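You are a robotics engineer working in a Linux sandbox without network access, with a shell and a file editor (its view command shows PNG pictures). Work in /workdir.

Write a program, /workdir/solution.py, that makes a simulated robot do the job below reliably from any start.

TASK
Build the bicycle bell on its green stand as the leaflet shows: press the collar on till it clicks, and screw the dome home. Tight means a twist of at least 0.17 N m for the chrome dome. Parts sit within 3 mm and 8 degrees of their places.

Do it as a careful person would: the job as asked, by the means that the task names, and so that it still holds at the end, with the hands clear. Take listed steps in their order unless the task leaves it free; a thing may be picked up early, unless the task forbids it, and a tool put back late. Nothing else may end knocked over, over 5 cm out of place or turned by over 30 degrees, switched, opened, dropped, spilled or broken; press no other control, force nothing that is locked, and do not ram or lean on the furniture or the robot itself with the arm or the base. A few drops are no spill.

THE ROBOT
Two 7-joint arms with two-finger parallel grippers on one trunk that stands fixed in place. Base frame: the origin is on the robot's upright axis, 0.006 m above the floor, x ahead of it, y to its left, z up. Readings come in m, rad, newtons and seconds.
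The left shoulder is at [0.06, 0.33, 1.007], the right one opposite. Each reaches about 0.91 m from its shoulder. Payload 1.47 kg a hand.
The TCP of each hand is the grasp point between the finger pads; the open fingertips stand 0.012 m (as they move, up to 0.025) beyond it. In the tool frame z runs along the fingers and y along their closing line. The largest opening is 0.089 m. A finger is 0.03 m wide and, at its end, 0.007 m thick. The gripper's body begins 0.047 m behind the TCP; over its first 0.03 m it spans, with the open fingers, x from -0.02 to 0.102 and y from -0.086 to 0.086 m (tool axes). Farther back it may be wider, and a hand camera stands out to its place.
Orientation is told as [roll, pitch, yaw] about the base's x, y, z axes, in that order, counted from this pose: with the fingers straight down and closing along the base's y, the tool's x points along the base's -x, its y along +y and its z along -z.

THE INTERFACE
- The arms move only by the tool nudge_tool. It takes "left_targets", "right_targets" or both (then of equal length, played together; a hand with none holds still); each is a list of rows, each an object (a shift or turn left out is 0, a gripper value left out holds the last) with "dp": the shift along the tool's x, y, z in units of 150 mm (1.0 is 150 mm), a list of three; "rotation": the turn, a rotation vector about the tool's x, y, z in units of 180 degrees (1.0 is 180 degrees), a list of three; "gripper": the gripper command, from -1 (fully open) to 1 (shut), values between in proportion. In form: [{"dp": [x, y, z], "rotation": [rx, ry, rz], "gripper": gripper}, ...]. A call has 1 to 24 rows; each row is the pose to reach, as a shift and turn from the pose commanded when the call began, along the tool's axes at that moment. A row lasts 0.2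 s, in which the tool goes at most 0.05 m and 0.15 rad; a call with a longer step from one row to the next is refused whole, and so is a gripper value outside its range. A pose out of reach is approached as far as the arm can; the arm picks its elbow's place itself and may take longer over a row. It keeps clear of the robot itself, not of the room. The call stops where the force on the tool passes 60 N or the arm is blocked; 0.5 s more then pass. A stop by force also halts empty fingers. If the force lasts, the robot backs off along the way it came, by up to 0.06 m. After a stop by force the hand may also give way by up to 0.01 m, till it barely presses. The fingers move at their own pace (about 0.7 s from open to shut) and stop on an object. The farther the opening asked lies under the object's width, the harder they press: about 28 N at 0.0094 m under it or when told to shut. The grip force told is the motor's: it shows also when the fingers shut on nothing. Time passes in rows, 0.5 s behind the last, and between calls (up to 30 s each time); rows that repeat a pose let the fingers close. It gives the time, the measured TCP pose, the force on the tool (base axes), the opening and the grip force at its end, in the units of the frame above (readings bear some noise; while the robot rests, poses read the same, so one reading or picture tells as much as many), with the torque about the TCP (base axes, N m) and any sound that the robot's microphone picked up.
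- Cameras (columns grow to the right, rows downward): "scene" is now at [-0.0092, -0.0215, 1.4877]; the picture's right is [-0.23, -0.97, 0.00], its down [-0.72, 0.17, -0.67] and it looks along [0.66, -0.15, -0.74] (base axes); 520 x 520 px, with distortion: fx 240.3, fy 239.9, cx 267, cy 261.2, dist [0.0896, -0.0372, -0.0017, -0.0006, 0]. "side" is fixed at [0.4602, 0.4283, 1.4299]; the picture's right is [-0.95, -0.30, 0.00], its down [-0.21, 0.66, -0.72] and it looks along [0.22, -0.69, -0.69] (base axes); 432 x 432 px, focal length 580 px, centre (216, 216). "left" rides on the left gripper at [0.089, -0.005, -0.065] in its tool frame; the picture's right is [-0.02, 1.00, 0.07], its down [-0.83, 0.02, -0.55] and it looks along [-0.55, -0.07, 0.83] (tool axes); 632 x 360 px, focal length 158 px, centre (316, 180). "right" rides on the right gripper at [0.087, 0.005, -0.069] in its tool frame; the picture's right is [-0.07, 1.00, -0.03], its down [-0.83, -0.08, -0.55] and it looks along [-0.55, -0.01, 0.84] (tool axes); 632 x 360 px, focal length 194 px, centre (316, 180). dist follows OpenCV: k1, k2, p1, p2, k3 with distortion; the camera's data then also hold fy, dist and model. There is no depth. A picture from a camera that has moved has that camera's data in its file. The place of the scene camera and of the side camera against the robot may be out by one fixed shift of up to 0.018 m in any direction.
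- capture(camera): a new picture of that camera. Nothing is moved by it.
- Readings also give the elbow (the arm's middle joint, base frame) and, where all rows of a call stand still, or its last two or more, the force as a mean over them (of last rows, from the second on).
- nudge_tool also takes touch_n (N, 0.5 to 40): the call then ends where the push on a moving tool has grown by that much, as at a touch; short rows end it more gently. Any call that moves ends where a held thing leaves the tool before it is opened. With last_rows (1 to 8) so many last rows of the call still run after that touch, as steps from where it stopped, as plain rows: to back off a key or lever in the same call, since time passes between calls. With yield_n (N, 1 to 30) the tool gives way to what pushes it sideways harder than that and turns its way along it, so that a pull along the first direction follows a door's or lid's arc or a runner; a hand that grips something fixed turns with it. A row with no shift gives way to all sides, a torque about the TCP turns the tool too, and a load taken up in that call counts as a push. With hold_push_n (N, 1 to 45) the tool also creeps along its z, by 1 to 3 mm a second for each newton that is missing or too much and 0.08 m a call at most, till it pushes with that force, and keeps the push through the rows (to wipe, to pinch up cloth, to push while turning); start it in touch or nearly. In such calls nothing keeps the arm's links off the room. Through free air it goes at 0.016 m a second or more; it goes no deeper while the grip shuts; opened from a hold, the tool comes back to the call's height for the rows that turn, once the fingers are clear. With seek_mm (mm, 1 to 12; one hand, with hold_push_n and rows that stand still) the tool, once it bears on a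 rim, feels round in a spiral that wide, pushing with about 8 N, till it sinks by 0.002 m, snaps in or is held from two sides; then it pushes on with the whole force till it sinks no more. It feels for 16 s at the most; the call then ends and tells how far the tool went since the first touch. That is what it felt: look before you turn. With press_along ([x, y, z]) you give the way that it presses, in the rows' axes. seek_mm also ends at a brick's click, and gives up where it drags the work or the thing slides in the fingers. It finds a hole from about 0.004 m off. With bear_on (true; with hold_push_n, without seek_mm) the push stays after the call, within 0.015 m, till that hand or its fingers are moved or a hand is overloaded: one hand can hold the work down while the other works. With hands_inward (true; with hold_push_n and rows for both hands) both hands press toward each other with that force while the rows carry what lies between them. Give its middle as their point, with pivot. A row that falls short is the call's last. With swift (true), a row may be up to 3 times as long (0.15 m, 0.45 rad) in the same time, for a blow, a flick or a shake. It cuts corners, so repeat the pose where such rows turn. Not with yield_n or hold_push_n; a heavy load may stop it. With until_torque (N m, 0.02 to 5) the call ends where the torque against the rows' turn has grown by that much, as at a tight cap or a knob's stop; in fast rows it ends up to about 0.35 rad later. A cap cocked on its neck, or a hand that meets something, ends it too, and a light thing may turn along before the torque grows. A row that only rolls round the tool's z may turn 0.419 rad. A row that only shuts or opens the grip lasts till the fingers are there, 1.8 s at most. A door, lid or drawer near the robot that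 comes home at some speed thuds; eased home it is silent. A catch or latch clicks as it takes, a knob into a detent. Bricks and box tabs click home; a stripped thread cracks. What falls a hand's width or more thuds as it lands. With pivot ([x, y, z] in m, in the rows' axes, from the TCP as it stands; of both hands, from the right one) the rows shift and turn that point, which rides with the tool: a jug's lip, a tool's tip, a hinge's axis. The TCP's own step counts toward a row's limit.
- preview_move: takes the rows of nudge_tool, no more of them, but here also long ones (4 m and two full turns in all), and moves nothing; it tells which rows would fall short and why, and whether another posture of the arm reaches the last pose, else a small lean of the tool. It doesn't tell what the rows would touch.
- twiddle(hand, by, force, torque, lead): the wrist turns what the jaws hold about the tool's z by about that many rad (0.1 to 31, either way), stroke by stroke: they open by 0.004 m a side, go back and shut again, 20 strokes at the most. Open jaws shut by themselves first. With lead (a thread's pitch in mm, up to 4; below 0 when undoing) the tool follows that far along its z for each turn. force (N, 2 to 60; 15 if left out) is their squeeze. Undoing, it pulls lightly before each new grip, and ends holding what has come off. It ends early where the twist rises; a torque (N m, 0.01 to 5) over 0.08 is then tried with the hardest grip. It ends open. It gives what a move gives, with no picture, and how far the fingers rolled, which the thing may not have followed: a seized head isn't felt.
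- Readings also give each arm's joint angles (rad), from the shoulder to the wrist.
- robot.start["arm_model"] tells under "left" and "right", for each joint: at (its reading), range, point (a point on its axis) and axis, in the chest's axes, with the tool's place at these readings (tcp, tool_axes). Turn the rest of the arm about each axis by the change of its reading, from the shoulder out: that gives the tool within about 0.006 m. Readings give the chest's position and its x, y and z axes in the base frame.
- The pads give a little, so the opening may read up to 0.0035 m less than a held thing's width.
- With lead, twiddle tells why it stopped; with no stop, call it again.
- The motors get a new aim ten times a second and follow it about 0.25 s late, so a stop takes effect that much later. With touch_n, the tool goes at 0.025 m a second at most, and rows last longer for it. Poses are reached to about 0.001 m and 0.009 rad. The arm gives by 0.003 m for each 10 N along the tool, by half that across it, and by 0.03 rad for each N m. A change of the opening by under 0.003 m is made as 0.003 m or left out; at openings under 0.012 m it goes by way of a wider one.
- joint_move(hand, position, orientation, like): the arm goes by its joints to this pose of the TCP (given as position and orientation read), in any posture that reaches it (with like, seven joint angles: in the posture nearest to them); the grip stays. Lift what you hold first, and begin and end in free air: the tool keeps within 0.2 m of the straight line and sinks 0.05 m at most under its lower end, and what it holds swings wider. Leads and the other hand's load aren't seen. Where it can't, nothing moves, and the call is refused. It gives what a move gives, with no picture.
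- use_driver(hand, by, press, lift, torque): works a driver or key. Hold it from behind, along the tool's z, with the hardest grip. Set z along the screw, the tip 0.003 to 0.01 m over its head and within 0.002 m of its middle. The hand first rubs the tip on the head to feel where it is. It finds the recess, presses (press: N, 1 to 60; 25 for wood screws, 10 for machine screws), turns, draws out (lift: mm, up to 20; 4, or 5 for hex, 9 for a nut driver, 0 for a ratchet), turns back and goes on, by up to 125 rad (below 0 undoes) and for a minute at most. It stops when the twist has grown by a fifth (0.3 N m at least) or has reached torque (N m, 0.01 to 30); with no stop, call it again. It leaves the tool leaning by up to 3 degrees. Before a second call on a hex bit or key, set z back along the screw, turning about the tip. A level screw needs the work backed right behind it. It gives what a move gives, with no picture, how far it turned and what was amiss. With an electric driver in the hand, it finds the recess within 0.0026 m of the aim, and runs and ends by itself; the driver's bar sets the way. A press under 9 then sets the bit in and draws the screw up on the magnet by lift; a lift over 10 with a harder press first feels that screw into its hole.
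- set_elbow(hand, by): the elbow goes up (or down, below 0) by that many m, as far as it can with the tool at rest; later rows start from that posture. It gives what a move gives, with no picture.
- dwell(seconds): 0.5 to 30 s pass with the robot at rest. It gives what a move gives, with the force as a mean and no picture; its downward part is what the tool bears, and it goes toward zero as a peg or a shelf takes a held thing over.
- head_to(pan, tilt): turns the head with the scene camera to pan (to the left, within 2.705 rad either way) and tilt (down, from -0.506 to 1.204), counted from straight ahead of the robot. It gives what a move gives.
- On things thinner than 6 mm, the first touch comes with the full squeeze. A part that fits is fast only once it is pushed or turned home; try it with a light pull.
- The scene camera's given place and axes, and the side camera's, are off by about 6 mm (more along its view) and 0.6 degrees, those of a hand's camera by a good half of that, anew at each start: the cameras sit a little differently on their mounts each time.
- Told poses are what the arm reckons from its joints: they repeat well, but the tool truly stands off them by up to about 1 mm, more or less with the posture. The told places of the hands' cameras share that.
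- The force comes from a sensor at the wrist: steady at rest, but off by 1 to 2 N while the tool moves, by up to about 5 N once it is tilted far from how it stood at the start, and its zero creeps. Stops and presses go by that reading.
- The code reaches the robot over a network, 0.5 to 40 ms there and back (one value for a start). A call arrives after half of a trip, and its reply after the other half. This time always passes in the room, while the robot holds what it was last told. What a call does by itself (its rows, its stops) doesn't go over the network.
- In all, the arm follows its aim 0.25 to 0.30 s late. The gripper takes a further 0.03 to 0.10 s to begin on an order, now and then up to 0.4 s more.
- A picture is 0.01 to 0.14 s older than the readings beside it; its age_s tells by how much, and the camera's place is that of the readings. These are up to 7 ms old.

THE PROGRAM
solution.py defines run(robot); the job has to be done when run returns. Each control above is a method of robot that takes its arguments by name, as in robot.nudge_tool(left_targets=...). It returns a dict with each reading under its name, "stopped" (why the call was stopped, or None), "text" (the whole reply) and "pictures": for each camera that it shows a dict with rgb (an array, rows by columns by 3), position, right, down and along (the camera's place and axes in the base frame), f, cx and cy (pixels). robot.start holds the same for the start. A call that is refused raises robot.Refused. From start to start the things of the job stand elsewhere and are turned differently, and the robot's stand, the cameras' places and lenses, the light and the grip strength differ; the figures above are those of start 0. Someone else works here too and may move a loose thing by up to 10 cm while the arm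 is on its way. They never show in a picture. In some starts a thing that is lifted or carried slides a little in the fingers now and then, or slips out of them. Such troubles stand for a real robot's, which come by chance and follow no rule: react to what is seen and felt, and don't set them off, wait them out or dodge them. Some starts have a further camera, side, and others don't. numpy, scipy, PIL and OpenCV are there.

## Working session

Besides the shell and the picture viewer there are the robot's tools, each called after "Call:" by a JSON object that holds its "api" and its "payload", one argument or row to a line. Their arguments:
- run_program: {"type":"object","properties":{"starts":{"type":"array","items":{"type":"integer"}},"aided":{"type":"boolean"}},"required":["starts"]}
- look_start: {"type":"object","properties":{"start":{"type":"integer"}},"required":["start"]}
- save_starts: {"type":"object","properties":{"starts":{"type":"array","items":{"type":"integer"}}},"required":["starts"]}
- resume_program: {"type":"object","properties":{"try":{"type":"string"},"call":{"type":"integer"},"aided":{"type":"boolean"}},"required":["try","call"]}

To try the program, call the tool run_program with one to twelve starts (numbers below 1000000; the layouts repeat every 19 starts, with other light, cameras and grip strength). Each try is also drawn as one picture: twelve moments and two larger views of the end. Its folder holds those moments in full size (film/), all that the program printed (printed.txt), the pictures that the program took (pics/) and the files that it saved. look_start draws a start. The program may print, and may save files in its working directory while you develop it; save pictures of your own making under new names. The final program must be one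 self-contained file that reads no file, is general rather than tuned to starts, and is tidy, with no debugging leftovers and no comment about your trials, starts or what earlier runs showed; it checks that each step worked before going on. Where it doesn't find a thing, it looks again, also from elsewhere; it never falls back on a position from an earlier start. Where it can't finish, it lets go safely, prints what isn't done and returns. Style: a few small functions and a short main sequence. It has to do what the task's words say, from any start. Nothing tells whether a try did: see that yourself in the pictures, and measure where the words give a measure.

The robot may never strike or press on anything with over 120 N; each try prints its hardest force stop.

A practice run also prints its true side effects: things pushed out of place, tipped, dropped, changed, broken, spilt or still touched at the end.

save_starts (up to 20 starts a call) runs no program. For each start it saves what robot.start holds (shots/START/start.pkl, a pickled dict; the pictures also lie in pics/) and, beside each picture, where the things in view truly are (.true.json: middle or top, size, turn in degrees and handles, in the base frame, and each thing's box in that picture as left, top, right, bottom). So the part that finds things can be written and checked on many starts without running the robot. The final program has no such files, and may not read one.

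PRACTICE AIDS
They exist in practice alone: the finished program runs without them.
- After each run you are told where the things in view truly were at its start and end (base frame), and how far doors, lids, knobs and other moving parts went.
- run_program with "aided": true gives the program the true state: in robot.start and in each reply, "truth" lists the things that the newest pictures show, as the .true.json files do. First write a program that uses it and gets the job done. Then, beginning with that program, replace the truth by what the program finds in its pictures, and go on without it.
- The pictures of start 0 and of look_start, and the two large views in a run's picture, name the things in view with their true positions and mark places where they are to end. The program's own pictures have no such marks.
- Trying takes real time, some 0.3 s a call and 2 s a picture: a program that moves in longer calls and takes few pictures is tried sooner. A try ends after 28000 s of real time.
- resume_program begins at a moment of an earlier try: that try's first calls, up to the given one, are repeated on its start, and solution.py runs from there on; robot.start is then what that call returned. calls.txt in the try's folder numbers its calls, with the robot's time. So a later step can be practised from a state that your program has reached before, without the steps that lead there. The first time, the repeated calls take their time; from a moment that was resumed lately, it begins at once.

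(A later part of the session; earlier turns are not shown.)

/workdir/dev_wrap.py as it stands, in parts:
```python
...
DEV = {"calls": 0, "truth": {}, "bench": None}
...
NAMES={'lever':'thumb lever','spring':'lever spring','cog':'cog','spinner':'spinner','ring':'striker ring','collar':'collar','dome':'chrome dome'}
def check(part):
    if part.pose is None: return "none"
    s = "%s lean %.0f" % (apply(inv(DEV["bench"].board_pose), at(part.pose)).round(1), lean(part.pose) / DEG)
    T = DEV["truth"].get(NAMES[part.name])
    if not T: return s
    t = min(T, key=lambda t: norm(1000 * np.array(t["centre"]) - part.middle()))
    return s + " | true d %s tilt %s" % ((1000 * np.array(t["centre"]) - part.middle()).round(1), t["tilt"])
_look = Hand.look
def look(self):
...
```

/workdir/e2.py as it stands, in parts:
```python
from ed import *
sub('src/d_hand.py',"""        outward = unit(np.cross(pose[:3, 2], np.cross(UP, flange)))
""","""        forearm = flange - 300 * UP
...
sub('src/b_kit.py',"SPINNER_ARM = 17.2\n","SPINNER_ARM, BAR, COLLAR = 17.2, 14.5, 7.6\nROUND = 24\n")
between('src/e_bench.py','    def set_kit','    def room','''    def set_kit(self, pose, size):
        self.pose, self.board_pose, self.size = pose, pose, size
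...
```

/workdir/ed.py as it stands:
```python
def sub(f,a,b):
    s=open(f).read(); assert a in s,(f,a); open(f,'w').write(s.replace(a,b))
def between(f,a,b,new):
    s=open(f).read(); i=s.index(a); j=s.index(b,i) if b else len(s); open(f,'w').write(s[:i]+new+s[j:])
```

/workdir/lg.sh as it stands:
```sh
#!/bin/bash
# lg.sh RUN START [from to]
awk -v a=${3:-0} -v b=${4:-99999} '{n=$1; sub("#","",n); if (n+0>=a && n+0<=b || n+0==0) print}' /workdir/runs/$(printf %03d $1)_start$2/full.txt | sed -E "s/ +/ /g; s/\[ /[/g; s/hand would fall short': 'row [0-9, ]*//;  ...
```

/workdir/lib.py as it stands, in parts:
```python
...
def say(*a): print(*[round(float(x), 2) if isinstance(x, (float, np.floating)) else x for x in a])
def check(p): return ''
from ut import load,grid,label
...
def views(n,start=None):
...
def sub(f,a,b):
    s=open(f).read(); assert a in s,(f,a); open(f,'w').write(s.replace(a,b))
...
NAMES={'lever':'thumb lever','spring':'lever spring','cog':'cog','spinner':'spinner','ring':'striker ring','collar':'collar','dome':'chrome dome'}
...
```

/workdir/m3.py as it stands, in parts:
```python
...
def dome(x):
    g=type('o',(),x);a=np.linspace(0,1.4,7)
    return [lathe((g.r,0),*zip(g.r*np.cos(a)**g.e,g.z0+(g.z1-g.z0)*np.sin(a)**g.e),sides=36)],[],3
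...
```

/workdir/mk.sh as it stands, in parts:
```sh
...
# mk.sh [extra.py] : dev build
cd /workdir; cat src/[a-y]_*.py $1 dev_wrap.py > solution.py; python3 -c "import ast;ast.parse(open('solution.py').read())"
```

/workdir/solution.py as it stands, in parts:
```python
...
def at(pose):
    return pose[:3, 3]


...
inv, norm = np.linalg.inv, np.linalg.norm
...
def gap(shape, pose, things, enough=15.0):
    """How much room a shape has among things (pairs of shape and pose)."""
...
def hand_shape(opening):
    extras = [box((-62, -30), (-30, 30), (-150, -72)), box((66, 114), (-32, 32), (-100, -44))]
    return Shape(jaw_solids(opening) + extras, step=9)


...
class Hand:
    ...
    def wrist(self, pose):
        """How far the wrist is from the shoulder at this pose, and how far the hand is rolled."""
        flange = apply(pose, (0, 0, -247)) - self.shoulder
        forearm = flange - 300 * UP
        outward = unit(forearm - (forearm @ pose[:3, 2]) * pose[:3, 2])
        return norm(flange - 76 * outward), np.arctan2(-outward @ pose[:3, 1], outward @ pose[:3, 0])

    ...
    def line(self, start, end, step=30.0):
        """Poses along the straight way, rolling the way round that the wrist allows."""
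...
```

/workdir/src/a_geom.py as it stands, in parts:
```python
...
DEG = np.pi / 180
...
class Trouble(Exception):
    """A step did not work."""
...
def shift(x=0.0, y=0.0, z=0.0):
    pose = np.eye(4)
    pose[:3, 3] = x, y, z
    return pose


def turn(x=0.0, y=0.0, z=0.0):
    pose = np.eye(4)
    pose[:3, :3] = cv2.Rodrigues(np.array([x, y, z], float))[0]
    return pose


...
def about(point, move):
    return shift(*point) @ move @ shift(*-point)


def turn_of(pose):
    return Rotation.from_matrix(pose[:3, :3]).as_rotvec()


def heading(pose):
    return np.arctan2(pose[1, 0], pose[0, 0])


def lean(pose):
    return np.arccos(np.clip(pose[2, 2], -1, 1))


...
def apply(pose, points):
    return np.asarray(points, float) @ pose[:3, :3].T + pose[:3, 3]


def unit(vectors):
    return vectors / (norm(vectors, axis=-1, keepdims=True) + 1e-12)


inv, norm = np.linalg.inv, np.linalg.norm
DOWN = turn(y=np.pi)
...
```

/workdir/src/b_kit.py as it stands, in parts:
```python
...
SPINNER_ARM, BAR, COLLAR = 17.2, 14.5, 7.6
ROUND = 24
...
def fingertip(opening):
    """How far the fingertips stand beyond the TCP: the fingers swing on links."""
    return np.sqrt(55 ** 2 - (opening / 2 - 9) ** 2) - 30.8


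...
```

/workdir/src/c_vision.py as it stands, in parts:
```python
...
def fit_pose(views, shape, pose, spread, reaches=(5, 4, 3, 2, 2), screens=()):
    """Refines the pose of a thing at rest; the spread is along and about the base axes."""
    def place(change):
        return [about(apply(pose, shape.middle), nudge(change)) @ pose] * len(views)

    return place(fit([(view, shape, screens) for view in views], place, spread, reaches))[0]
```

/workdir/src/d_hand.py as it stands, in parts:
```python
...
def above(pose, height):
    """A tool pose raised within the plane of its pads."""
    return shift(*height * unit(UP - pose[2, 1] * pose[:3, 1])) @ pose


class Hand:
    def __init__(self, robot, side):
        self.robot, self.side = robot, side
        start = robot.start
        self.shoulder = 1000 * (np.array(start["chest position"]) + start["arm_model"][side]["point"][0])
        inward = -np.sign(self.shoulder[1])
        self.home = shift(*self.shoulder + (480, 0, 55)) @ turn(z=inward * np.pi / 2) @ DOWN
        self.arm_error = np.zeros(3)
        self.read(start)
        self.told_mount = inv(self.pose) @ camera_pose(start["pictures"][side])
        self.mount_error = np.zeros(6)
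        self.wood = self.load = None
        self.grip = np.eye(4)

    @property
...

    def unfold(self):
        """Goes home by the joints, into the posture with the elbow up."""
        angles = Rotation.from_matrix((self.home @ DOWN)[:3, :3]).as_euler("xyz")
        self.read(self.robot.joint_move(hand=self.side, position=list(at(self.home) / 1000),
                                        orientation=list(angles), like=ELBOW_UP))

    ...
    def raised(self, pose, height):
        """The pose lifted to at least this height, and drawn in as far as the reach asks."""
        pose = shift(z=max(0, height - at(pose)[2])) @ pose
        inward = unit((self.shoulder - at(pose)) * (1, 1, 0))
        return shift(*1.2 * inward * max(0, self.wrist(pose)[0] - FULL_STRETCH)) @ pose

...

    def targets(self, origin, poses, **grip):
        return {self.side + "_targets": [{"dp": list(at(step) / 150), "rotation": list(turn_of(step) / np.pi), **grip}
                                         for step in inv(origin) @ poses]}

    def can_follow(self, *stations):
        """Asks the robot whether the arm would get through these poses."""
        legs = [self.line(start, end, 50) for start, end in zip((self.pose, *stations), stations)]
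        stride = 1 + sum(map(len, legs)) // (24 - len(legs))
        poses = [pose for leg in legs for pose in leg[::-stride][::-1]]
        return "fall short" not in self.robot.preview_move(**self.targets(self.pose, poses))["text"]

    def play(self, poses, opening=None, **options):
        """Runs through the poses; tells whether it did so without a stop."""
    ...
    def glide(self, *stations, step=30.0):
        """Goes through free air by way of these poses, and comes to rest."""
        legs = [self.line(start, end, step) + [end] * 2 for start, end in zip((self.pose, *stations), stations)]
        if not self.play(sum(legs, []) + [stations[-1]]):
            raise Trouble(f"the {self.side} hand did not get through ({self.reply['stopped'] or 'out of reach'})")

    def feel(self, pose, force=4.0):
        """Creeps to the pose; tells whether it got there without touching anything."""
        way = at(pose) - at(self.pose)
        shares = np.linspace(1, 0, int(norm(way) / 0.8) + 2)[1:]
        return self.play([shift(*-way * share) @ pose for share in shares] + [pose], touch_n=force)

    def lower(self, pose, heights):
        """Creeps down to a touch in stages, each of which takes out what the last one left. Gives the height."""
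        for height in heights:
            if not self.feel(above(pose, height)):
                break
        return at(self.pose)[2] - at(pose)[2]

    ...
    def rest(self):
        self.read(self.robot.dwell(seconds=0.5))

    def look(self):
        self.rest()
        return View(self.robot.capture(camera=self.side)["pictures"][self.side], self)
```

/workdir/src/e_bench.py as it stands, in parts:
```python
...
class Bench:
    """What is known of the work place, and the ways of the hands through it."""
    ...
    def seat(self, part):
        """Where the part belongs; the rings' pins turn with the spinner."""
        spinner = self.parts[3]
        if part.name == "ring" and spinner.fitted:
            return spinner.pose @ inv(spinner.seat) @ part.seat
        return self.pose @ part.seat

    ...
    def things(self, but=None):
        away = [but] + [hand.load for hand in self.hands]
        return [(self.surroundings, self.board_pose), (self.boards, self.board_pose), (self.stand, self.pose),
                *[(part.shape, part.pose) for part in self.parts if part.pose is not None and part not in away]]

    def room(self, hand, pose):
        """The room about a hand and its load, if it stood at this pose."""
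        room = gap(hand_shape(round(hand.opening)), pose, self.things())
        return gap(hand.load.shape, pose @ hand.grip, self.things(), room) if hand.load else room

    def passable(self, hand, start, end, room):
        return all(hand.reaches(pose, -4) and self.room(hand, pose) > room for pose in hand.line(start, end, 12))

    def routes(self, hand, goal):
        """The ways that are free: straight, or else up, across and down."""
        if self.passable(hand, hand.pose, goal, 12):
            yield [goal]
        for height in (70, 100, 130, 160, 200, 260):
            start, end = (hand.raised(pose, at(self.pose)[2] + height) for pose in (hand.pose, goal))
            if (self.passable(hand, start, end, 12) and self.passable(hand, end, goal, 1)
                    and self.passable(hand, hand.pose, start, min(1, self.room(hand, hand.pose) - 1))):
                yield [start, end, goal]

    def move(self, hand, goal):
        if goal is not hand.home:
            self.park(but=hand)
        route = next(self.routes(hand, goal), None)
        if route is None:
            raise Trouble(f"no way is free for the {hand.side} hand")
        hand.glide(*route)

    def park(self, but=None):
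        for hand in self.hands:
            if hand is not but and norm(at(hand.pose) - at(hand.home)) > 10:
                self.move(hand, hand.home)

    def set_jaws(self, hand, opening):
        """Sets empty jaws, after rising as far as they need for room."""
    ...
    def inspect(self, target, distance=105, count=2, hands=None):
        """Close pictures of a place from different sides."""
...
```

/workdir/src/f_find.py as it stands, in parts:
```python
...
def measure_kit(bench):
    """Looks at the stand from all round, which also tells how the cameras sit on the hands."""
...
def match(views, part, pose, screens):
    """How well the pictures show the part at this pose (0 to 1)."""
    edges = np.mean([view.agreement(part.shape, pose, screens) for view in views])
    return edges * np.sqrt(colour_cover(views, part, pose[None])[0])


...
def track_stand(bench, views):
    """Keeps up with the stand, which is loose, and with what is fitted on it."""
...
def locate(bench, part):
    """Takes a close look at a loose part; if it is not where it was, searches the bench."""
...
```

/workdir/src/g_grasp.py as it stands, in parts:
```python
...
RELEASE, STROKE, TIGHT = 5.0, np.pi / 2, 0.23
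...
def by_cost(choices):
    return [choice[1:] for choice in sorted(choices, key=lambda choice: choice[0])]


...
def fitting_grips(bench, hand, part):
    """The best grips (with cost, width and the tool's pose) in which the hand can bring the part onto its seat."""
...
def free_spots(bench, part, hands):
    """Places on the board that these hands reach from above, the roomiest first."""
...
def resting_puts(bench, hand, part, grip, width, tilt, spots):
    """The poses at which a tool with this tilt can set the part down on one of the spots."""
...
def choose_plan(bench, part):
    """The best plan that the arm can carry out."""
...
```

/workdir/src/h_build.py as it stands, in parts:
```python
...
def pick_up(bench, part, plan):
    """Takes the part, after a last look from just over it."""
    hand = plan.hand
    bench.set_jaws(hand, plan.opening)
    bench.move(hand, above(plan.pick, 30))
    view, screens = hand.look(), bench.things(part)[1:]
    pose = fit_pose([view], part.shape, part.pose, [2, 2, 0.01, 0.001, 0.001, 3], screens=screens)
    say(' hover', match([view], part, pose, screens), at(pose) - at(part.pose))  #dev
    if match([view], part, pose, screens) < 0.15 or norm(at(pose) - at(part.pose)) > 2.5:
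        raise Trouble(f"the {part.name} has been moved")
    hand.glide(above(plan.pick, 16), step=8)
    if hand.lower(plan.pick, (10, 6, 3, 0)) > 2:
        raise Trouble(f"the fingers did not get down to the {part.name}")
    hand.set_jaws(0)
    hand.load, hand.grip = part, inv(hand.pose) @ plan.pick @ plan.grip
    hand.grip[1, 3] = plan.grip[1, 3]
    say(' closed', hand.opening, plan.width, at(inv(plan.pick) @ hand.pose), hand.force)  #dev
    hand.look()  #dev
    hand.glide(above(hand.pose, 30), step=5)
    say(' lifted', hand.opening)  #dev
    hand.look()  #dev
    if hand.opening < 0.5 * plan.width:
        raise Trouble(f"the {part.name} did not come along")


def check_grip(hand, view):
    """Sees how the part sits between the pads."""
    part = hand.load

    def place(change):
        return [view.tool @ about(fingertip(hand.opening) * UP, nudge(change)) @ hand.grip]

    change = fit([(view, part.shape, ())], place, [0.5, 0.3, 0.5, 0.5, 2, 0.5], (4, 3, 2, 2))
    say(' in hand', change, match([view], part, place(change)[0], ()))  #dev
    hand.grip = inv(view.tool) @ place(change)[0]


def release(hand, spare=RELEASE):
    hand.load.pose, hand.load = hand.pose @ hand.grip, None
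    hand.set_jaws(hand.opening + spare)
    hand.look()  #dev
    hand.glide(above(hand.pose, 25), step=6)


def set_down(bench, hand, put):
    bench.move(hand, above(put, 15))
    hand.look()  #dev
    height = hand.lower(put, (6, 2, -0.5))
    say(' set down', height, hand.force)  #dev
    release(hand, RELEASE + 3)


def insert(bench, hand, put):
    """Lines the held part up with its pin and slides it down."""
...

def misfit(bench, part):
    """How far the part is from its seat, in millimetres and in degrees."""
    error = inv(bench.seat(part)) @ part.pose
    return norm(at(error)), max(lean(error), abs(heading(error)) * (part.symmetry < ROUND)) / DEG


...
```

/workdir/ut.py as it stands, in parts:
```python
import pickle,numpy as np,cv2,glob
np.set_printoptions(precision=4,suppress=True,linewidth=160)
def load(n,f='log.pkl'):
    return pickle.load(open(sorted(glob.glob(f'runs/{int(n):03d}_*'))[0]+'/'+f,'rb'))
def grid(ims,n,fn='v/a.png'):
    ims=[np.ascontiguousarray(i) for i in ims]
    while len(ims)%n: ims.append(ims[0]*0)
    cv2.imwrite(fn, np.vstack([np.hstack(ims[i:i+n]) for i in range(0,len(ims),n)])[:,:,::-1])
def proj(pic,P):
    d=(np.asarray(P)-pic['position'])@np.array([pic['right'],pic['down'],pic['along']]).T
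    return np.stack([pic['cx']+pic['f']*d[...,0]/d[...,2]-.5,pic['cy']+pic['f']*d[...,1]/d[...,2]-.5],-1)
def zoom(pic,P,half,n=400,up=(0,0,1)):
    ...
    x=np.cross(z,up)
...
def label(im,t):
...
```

View /workdir/v/a.png

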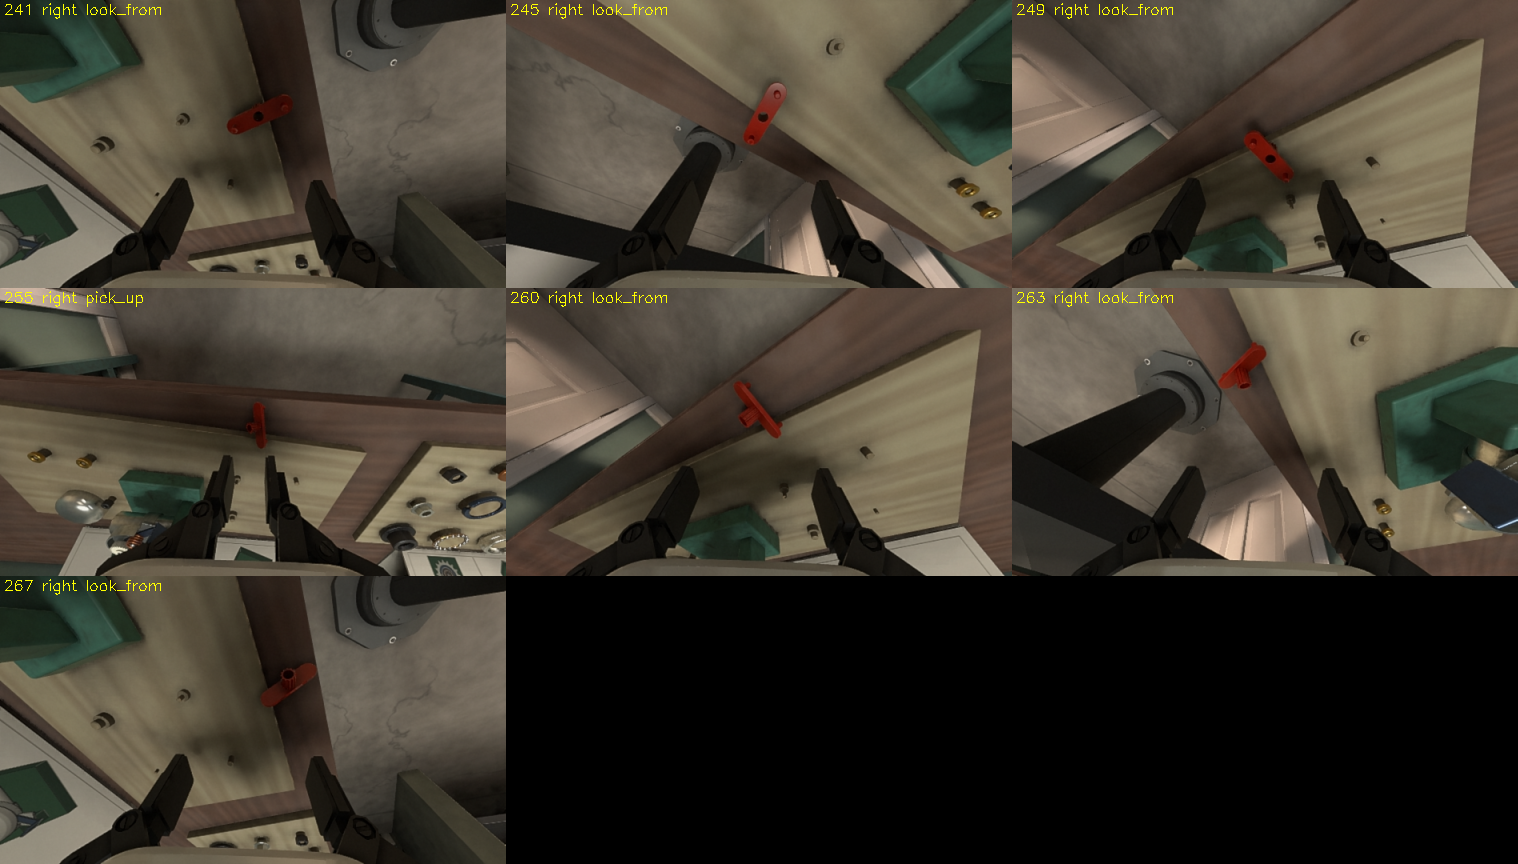

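```bash
cd /workdir && cat > t9.py <<'E'
from lib import *
b,V=views(19,13)
v=[v for v in V if v.r['call']==249][0];w=[v for v in V if v.r['call']==255][0]
p=b.parts[3];T=w.r['parts'][3];h=v.hand
print(at(inv(b.pose)@v.tool),at(inv(b.pose)@w.tool),at(inv(b.pose)@T),h.wrist(v.tool),h.wrist(w.tool))
for o in (89,70,50,30,26): print(o,gap(hand_shape(o),v.tool,[(p.shape,T)],100))
print([round(gap(hand_shape(26),q,[(p.shape,T)],100),1) for q in h.line(v.tool,w.tool,12)])
E
python3 t9.py; cat runs/019_start13/printed.txt | tail -20; grep -n "def set_jaws" -A12 runs/019_start13/solution.py | tail -16
```

```text
[-69.39 -73.93  26.35] [-89.63 -99.04  63.98] [-89.77 -99.29  -0.01] (np.float64(490.09889431515734), np.float64(-2.051863508972583)) (np.float64(485.9464738752158), np.float64(-2.6579156546041998))
89 21.170225676921234
70 11.709285841439101
50 2.6060151052857385
30 -2.4959581397608623
26 -2.1119141155764964
[np.float64(-2.7), np.float64(-2.7), np.float64(4.9), np.float64(11.8), np.float64(19.9)]
TROUBLE the spinner has been moved
#268 plan spinner right interim w 2.85 16.85 lean 9.0 18.0 ends 90.0 at [197.01 -10.04   6.18] yaw 89.98 grip [22.4  12.78 22.16] room 2.09
#313 plan spinner right interim w 45.62 59.62 lean 0.09 36.0 ends 86.13 at [186.68 -20.34   5.15] yaw 89.98 grip [-19.82   0.    13.64] room 3.81
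#352 plan spinner right interim w 45.62 59.62 lean 9.0 79.84 ends 0.0 at [ -9.96 -82.73  -0.  ] yaw 59.98 grip [-15.58   0.    22.69] room 1.25
#625 plan dome right interim w 58.0 63.0 lean 9.08 0.2 ends 0.0 at [147.3   14.32  -0.01] yaw 105.04 grip [-0.02  0.   24.63] room 1.25
560-
561-# ---------------------------------------------------------------- the bench
--
640:    def set_jaws(self, hand, opening):
641-        """Sets empty jaws, after rising as far as they need for room."""
642-        sweep = [hand_shape(width) for width in range(round(opening), round(hand.opening) + 1, -10)]
643-        for height in range(0, 150, 15):
644-            pose = hand.raised(hand.pose, at(hand.pose)[2] + height)
645-            if all(gap(shape, pose, self.things()) > 8 for shape in sweep):
646-                break
647-        if height:
648-            hand.glide(pose)
649-        hand.set_jaws(opening)
650-
651-    def viewpoint(self, hand, target, distance, roll, pitch=0):
652-        """The best pose with this roll from which the hand's camera sees the target, or None."""
```

```bash
cd /workdir && W=200 ./lg.sh 19 3 | grep -v "^ #" | tail -32; grep -c preview runs/019_start3/full.txt
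```

```text
#349 survey cog [0.16 0.42 0.01 0.06] [-93.7 126.8 -9.3] lean 48 | true d [-244.9 93.9 -0.4] tilt 0
#358 locate cog 0.22 none
#380 edge -275.0
#380 survey cog [0.19 0.18 0.1 0. ] none
#401 edge -275.0
#401 survey cog [0.23 0.15 0.09 0.31] [-234.3 -91. -12.1] lean 0 | true d [0.9 0.4 0.7] tilt 0
#412 locate cog 0.53 [-233.9 -90.5 -12.1] lean 0 | true d [0.4 0.7 0.6] tilt 0
#413 plan cog left FIT w 17.87 31.87 lean 0.0 0.0 ends 0.0 at [13.62 0. 62.73] yaw -168.0 grip [5. 0. 30.64] room 1.79
#417 hover 0.43 [-0.39 0.33 0. ]
#423 closed 17.7 17.87 [-0.15 0.11 0.52] [-0.3 -1.1 -0.5]
#426 lifted 17.7
#433 stand 0.48 [-0.05 0.25] 0.44
#433 in hand [0.36 -0.06 0.29 -0.02 -0.65 -0.01] 0.16
#438 lowered 0.74 [0.15 -0.25 0.74] [-0.8 -0.8 1.8]
#455 stand 0.63 [0.27 -0.22] -0.44
#455 lever [0.15 0.29 0.83] 0.32
#455 review cog [0.37 0.33 0.29 0.15 0.15] [0.01 -0.1 0.18] 0.86 [13.7 0.3 62.9] lean 1 | true d [-0.4 -0.5 -0.3] tilt 0
#465 locate spinner 0.55 [-43.9 -122.1 -5.8] lean 88 | true d [0.1 0.1 0.1] tilt 90
TROUBLE the spinner cannot be taken where it lies
#537 locate spinner 0.54 [-44. -122.1 -6.1] lean 87 | true d [0.1 0. 0.2] tilt 90
TROUBLE the spinner cannot be taken where it lies
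#609 locate spinner 0.55 [-44. -122. -5.9] lean 87 | true d [0.1 0. -0. ] tilt 90
TROUBLE the spinner cannot be taken where it lies
#681 locate spinner 0.55 [-43.5 -122.1 -6. ] lean 87 | true d [0. 0.5 0.2] tilt 90
#738 plan spinner right interim w 46.06 60.06 lean 54.01 57.0 ends 84.41 at [-183.42 -19.56 4.84] yaw 120.07 grip [-20.05 -0. 10.3 ] room 1.35
#742 hover 0.49 [-0.01 0.65 -0. ]
#748 closed 44.5 46.06 [0.37 0.07 -0.47] [-0.3 0. -0.4]
#751 lifted 44.5
#759 set down 1.35 [0.6 0. 2.2]
#774 locate spinner 0.57 [-183.8 -17.7 6.5] lean 88 | true d [0. -0.1 -0.2] tilt 90
TROUBLE the spinner cannot be taken where it lies
NOT DONE spinner
303
```

```bash
cd /workdir && grep -hE " closed| pressed| touch |review collar|lowered" runs/01[6-9]_*/full.txt | cut -c1-120 | awk '!s[$0]++' | tail -45; W=150 ./lg.sh 19 13 690 900 | grep -v "^ #" | tail -32
```

```text
#103  closed 4.0 2.09 [-1.99  0.12 -1.14] [-2.7 -0.2  3.3]
#198  closed 7.9 7.09 [-0.68 -0.56 -0.63] [ 0.2 -0.6  2.4]
#238  closed 7.7 7.09 [ 0.29 -0.23 -0.88] [0.6 0.1 2.3]
#278  closed 7.7 7.09 [-0.69 -0.44 -0.97] [-0.1  2.3  2.4]
#101  closed 2.5 2.11 [-1.23 -0.24  1.14] [ 0.1  0.3 -0.2]
#116  lowered -0.11 [ 0.11  0.04 -0.11] [-0.4  0.5  1.9]
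#156  closed 11.5 11.21 [0.21 0.62 0.73] [0.5 0.2 0.1]
#169  lowered 4.16 [-0.5   0.26  4.16] [-0.2  0.4 -0.3]
#207  closed 18.0 17.7 [-0.08  0.32  0.13] [ 0.5 -0.2 -0.2]
#221  lowered 0.76 [0.08 0.09 0.76] [0.5 1.2 0.4]
#279  closed 3.2 2.85 [-0.1  -0.42 -1.55] [-0.1  0.4  3.8]
#323  closed 43.9 45.62 [-0.07 -0.38 -0.41] [0.8 0.1 0.2]
#363  closed 43.9 45.62 [-0.04  0.5  -0.23] [ 1.1 -1.1  2.4]
#404  closed 11.9 11.8 [-0.39 -0.03  0.25] [ 0.7 -0.2  0.6]
#421  lowered -0.19 [-0.07  0.31 -0.19] [0.7 1.3 0.7]
#465  closed 13.7 13.17 [ 0.04  0.06 -0.3 ] [ 0.8 -0.2  0.1]
#478  lowered -0.9 [-0.26  0.34 -0.9 ] [ 0.9 -0.4 -0.1]
#516  closed 13.7 13.17 [-0.04 -0.09  0.82] [ 1.  -0.3 -0.3]
#529  lowered -0.57 [ 0.72 -0.02 -0.57] [ 0.2 -0.9  2.1]
#568  closed 11.9 11.8 [ 0.44 -0.23  0.66] [ 1.2 -0.2  0. ]
#581  lowered 2.44 [ 0.17 -0.06  2.44] [ 1.1 -0.3  0. ]
#596  touch 2.33 7.6
#601  pressed 25 True [-0.48 -0.11  0.33]
#614 review collar [0.49 0.48 0.3  0.25 0.21] [ 0.04 -0.15  0.73] 0.55 [ 0.2  0.4 77.1] lean 1 | true d [ 0.1 -0.4 -0.5]
#635  closed 58.0 58.0 [-0.23 -0.4  -0.08] [1.1 0.6 2. ]
#674  closed 56.9 58.0 [ 0.3  -0.14 -0.42] [ 1.6 -0.4  1.8]
#689  lowered 3.29 [-0.2   0.03  3.29] [ 0.5 -0.2  0.6]
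#132  closed 2.3 2.13 [-0.2  -0.76  0.01] [-0.7 -0.7  0. ]
#169  closed 2.3 2.13 [0.45 0.07 0.58] [-0.5 -0.6 -0.2]
#183  lowered -0.57 [ 0.23  0.07 -0.57] [-0.4 -0.7  0.6]
#221  closed 11.7 11.32 [0.61 0.14 0.06] [-0.7 -1.  -0.3]
#234  lowered 0.62 [ 0.42 -0.23  0.62] [-0.1 -1.1  0.1]
#284  closed 17.9 17.87 [ 0.36  0.1  -0.41] [-0.8 -1.2 -0.2]
#321  closed 17.9 17.87 [ 0.29  0.   -0.21] [-0.6 -1.5 -0.2]
#423  closed 17.7 17.87 [-0.15  0.11  0.52] [-0.3 -1.1 -0.5]
#438  lowered 0.74 [ 0.15 -0.25  0.74] [-0.8 -0.8  1.8]
#748  closed 44.5 46.06 [ 0.37  0.07 -0.47] [-0.3  0.  -0.4]
TROUBLE the spinner has been moved
#692 stroke 2.89 [2.9 0.5 2. ] 10.0 -90.11
#697 stroke 2.49 [0.8 -0.8 2.5] 30.0 -90.06
#702 stroke 2.79 [1.9 3.2 1.2] 40.0 -90.0
#707 stroke 2.99 [4.2 -0.6 0.6] 30.0 -90.0
#712 stroke 2.39 [0.4 -0.1 2.7] 30.0 -90.0
#717 stroke 2.29 [-0.8 -0.7 3.8] 30.0 -90.11
#722 stroke 2.09 [-1. -0.8 3.5] 30.0 -90.06
#727 stroke 2.19 [0.7 0.4 3.2] 30.0 -89.88
#732 stroke 1.69 [4.4 -0.4 1.4] 40.0 -90.51
#737 stroke 1.09 [3.6 0. 1.4] 30.0 -90.11
#742 stroke 1.09 [3.6 -0.4 1.5] 20.0 -89.88
#747 stroke 1.69 [2.5 2.5 1.9] 40.0 -90.0
#752 stroke 1.49 [-1.4 0.1 3.9] 50.0 -90.0
#757 stroke 0.79 [1.4 1.1 0.1] -90.0 -82.49
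#762 twist 130.0 [2.8 -1.8 -0.5] -4.8
#763 twist 150.0 [3.2 -1.1 -0.3] -9.67
#764 twist 200.0 [2.9 -1.3 -0.2] -14.48
#765 twist 230.0 [1.8 -1. 0. ] -18.21
#766 twist 240.0 [1.2 -1. -0.1] -19.41
#782 stand 0.63 [-0.52 -0.24] -3.37
#782 lever [-0.17 -0.36 0.04] -1.12
#782 spinner [-0.26 0.1 0.23] 0.14
#782 review dome [0.39 0.38 0.33 0.16 0.12 0.1 0.09 0.09] [0.09 -0.12 0.11] 0.65 [0.5 -0.7 69.2] lean 1 | true d [0.1 -0.4 0. ] tilt 0
```

```bash
cd /workdir && cat > e1.py <<'E'
from ed import *
sub('src/e_bench.py','''        sweep = [hand_shape(width) for width in range(round(opening), round(hand.opening) + 1, -10)]
''','''        sweep = [hand_shape(width) for width in {round(width) for width in np.linspace(opening, hand.opening, 8)}]
''')
between('src/d_hand.py','    def targets(','    def can_follow','''    def targets(self, origin, poses, **grip):
        rows, twist = [], np.zeros(3)
        for step in inv(origin) @ poses:
            short = turn_of(step)
            twist = min(short, short - 2 * np.pi * unit(short), key=lambda way: norm(way - twist))
            rows.append({"dp": list(at(step) / 150), "rotation": list(twist / np.pi), **grip})
        return {self.side + "_targets": rows}

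''')
between('src/e_bench.py','        for height in (70, 100, 130','    def move(','''        leaving, arriving = (min(1, self.room(hand, pose) - 0.7) for pose in (hand.pose, goal))
        for height in (70, 100, 130, 160, 200, 260):
            start, end = (hand.raised(pose, at(self.pose)[2] + height) for pose in (hand.pose, goal))
            if (self.passable(hand, start, end, 12) and self.passable(hand, end, goal, max(arriving, -0.5))
                    and self.passable(hand, hand.pose, start, leaving)):
                yield [start, end, goal]

''')
between('src/h_build.py','def misfit(','',"""def on_pin(bench, part, proud):
    \"\"\"Tells whether the part is in its place, though maybe this much too high.\"\"\"
    errors = [inv(bench.seat(part)) @ part.pose @ twin for twin in part.twins]
    return any(norm(at(error)[:2]) < 1.8 and abs(at(error)[2]) < proud and lean(error) < 6 * DEG
               and (part.symmetry == ROUND or abs(heading(error)) < 5 * DEG) for error in errors)


def review(bench, hand, part):
    \"\"\"Looks at the bell and notes how this part and the ones that can swivel sit.\"\"\"
    views = bench.inspect(apply(bench.seat(part), part.shape.middle), count=3, hands=[hand])
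    track_stand(bench, views)
    for other in (bench.parts[0], bench.parts[3]):
        if other.fitted and part.name != "dome":
            other.pose = fit_pose(views, other.shape, other.pose, [0.3, 0.3, 0.01, 0.001, 0.001, 5], screens=bench.things(other)[2:])
            say('  ', other.name, at(inv(bench.seat(other)) @ other.pose), heading(inv(bench.seat(other)) @ other.pose) / DEG)  #dev
    screens = bench.things(part)[2:]
    poses = [fit_pose(views, part.shape, bench.seat(part) @ shift(z=height), [1, 1, 1, 2, 2, 6], screens=screens)
             for height in np.arange(0, part.entry + 2, 3)]
    qualities = [match(views, part, pose, screens) for pose in poses]
    part.pose = poses[np.argmax(qualities)]
    say('review', part.name, np.array(qualities), at(inv(bench.seat(part)) @ part.pose), heading(inv(bench.seat(part)) @ part.pose) / DEG, check(part))  #dev
    if max(qualities) < 0.2:
        raise Trouble(f"the {part.name} is not on its pin")


def tool_at_seat(bench, part):
    \"\"\"The hand that best gets at the part on its seat, the width it holds and its pose there.\"\"\"
    grips = [(cost, hand, width, put) for hand in bench.hands for cost, width, _, put in fitting_grips(bench, hand, part)]
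    if not grips:
        raise Trouble(f"no hand gets at the {part.name}")
    return by_cost(grips)[0]


def press_collar(bench, collar):
    \"\"\"Presses on the collar with the fingertips, on both sides of the post, until it clicks.\"\"\"
    (hand, _, goal), opening = tool_at_seat(bench, collar), 5.2 * bench.size + 2.6
    goal[:3, 3] = apply(bench.seat(collar), (0, 0, COLLAR * bench.size)) - fingertip(opening) * goal[:3, 2]
    bench.set_jaws(hand, opening)
    bench.move(hand, above(goal, 20))
    height = hand.lower(goal, (14, 10, 7, 4, -1))
    say(' touch', height, hand.opening, lean(goal @ DOWN) / DEG)  #dev
    for force in range(5, 46, 5):
        hand.play([hand.pose] * 8, hand.opening, hold_push_n=force, yield_n=2)
        if clicked := "snap" in hand.reply.get("heard", ""):
            break
    say(' pressed', force, clicked, at(hand.pose) - at(goal))  #dev
    hand.play([hand.pose] * 10, hand.opening, hold_push_n=1, yield_n=1.5)
    hand.set_jaws(17)
    hand.glide(above(hand.pose, 20), step=6)
    review(bench, hand, collar)
    return clicked


def screw_dome(bench, dome):
    \"\"\"Turns the dome down stroke by stroke, then tightens it by the twist felt at the wrist.\"\"\"
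    (hand, width, start), axis = tool_at_seat(bench, dome), at(bench.pose)
    start = shift(z=at(dome.pose)[2] - at(bench.seat(dome))[2]) @ start
    bench.set_jaws(hand, width + 10)
    bench.move(hand, above(start, 25))
    hand.lower(start, (12, 4, 0))
    hand.set_jaws(0)
    for _ in range(24):
        sunk = shift(z=at(hand.pose)[2] - at(start)[2])
        free = hand.play([shift(z=-1.5) @ sunk @ about(axis, turn(z=-angle)) @ start
                          for angle in np.linspace(0, STROKE, 14)[1:]], until_torque=0.07)
        sunk = shift(z=at(hand.pose)[2] - at(start)[2])
        say(' stroke', at(sunk)[2], hand.force, hand.torque[2] * 1000, heading(hand.pose @ inv(start)) / DEG)  #dev
        hand.set_jaws(width + 8)
        hand.glide(above(sunk @ start, 1.5))
        hand.feel(sunk @ start)
        slack = hand.twist(axis)
        hand.set_jaws(0)
        if not free:
            break
    twist = 0
    hand.play([hand.pose] * 5, hold_push_n=7)
    for _ in range(16):
        angle = np.clip((TIGHT + 0.015 - twist) / 0.012, 1, 5) * DEG
        hand.play([about(axis, turn(z=-angle)) @ hand.pose] * 3, hold_push_n=7)
        twist = hand.twist(axis) - slack
        say(' twist', twist * 1000, hand.force, heading(hand.pose @ inv(start)) / DEG, at(hand.pose) - at(start))  #dev
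        if twist > TIGHT:
            break
    hand.play([hand.pose] * 5, hold_push_n=1)
    hand.set_jaws(width + 10)
    hand.glide(above(hand.pose, 25), step=6)
    review(bench, hand, dome)
    return twist > TIGHT


def fit_part(bench, part):
    \"\"\"One go at a part: it either ends fitted or lies better for the next go.\"\"\"
    fasten = {"collar": press_collar, "dome": screw_dome}.get(part.name)
    proud = 5 if fasten else 2
    locate(bench, part)
    if not on_pin(bench, part, proud):
        plan = choose_plan(bench, part)
        pick_up(bench, part, plan)
        if not plan.fits:
            return set_down(bench, plan.hand, plan.put)
        insert(bench, plan.hand, plan.put)
        review(bench, plan.hand, part)
    if on_pin(bench, part, proud):
        part.fitted = (not fasten or fasten(bench, part)) and on_pin(bench, part, 2)


def recover(bench):
    \"\"\"After a trouble: backs off, and sets down on the board what is still held.\"\"\"
    for hand in bench.hands:
        hand.rest()
        if hand.load and hand.opening < 0.5 * hand.width:
            hand.load.pose, hand.load = None, None
        if not hand.load and hand.reply[hand.side + "_gripper_force"] > 5:
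            hand.set_jaws(hand.opening + RELEASE)
        if at(hand.pose)[2] < at(bench.pose)[2] + 130:
            hand.glide(above(hand.pose, 25), step=6)
        if hand.load:
            tilt = np.arctan2(hand.pose[2, 0], -hand.pose[2, 2])
            puts = resting_puts(bench, hand, hand.load, hand.grip, hand.width, tilt, free_spots(bench, hand.load, [hand]))
            set_down(bench, hand, next(puts, hand.load.pose @ inv(hand.grip)))


def run(robot):
    bench = Bench(robot)
    for hand in bench.hands:
        hand.unfold()
    measure_kit(bench)
    for part in bench.parts:
        for _ in range(6):
            try:
                fit_part(bench, part)
            except (Trouble, robot.Refused) as trouble:
                print("TROUBLE", trouble)
                recover(bench)
            if part.fitted:
                break
        else:
            print("NOT DONE", part.name)
            break
    bench.park()
""")
sub('src/h_build.py','''    hand.look()  #dev
    return goal
''','''    hand.look()  #dev
    release(hand)
''')
sub('src/h_build.py','''    hand.load, hand.grip = part, inv(hand.pose) @ plan.pick @ plan.grip
''','''    hand.load, hand.width, hand.grip = part, plan.width, inv(hand.pose) @ plan.pick @ plan.grip
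''')
sub('src/h_build.py',"""    hand.grip = inv(view.tool) @ place(change)[0]
""","""    hand.grip = inv(view.tool) @ place(change)[0]
    say('  held', check(part, hand.pose @ hand.grip))  #dev
""")
sub('src/d_hand.py','''        self.grip = np.eye(4)
''','''        self.width, self.grip = 0.0, np.eye(4)
''')
sub('src/d_hand.py','''    def unfold(self):''','''    def twist(self, point):
        """The torque on the tool (N m) about the upright axis through a point."""
        return self.torque[2] + np.cross(at(self.pose) - point, self.force)[2] / 1000

    def unfold(self):''')
between('dev_wrap.py','def check(part)','_look = Hand.look','''def check(part, pose=None):
    pose = part.pose if pose is None else pose
    if pose is None: return "none"
    s = "%s lean %.0f" % (apply(inv(DEV["bench"].board_pose), at(pose)).round(1), lean(pose) / DEG)
    T = DEV["truth"].get(NAMES[part.name]); m = apply(pose, part.shape.middle)
    if not T: return s
    t = min(T, key=lambda t: norm(1000 * np.array(t["centre"]) - m))
    return s + " | true d %s tilt %s" % ((1000 * np.array(t["centre"]) - m).round(1), t["tilt"])
''')
sub('lib.py',"def check(p): return ''","def check(*p): return ''")
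E
python3 e1.py && python3 -c "
from lib import *
T=turn(z=1)@DOWN@turn(y=.3);print(np.arctan2(T[2,0],-T[2,2]))" && ./mk.sh; nproc
```

```text
0.2999999999999999
2
```

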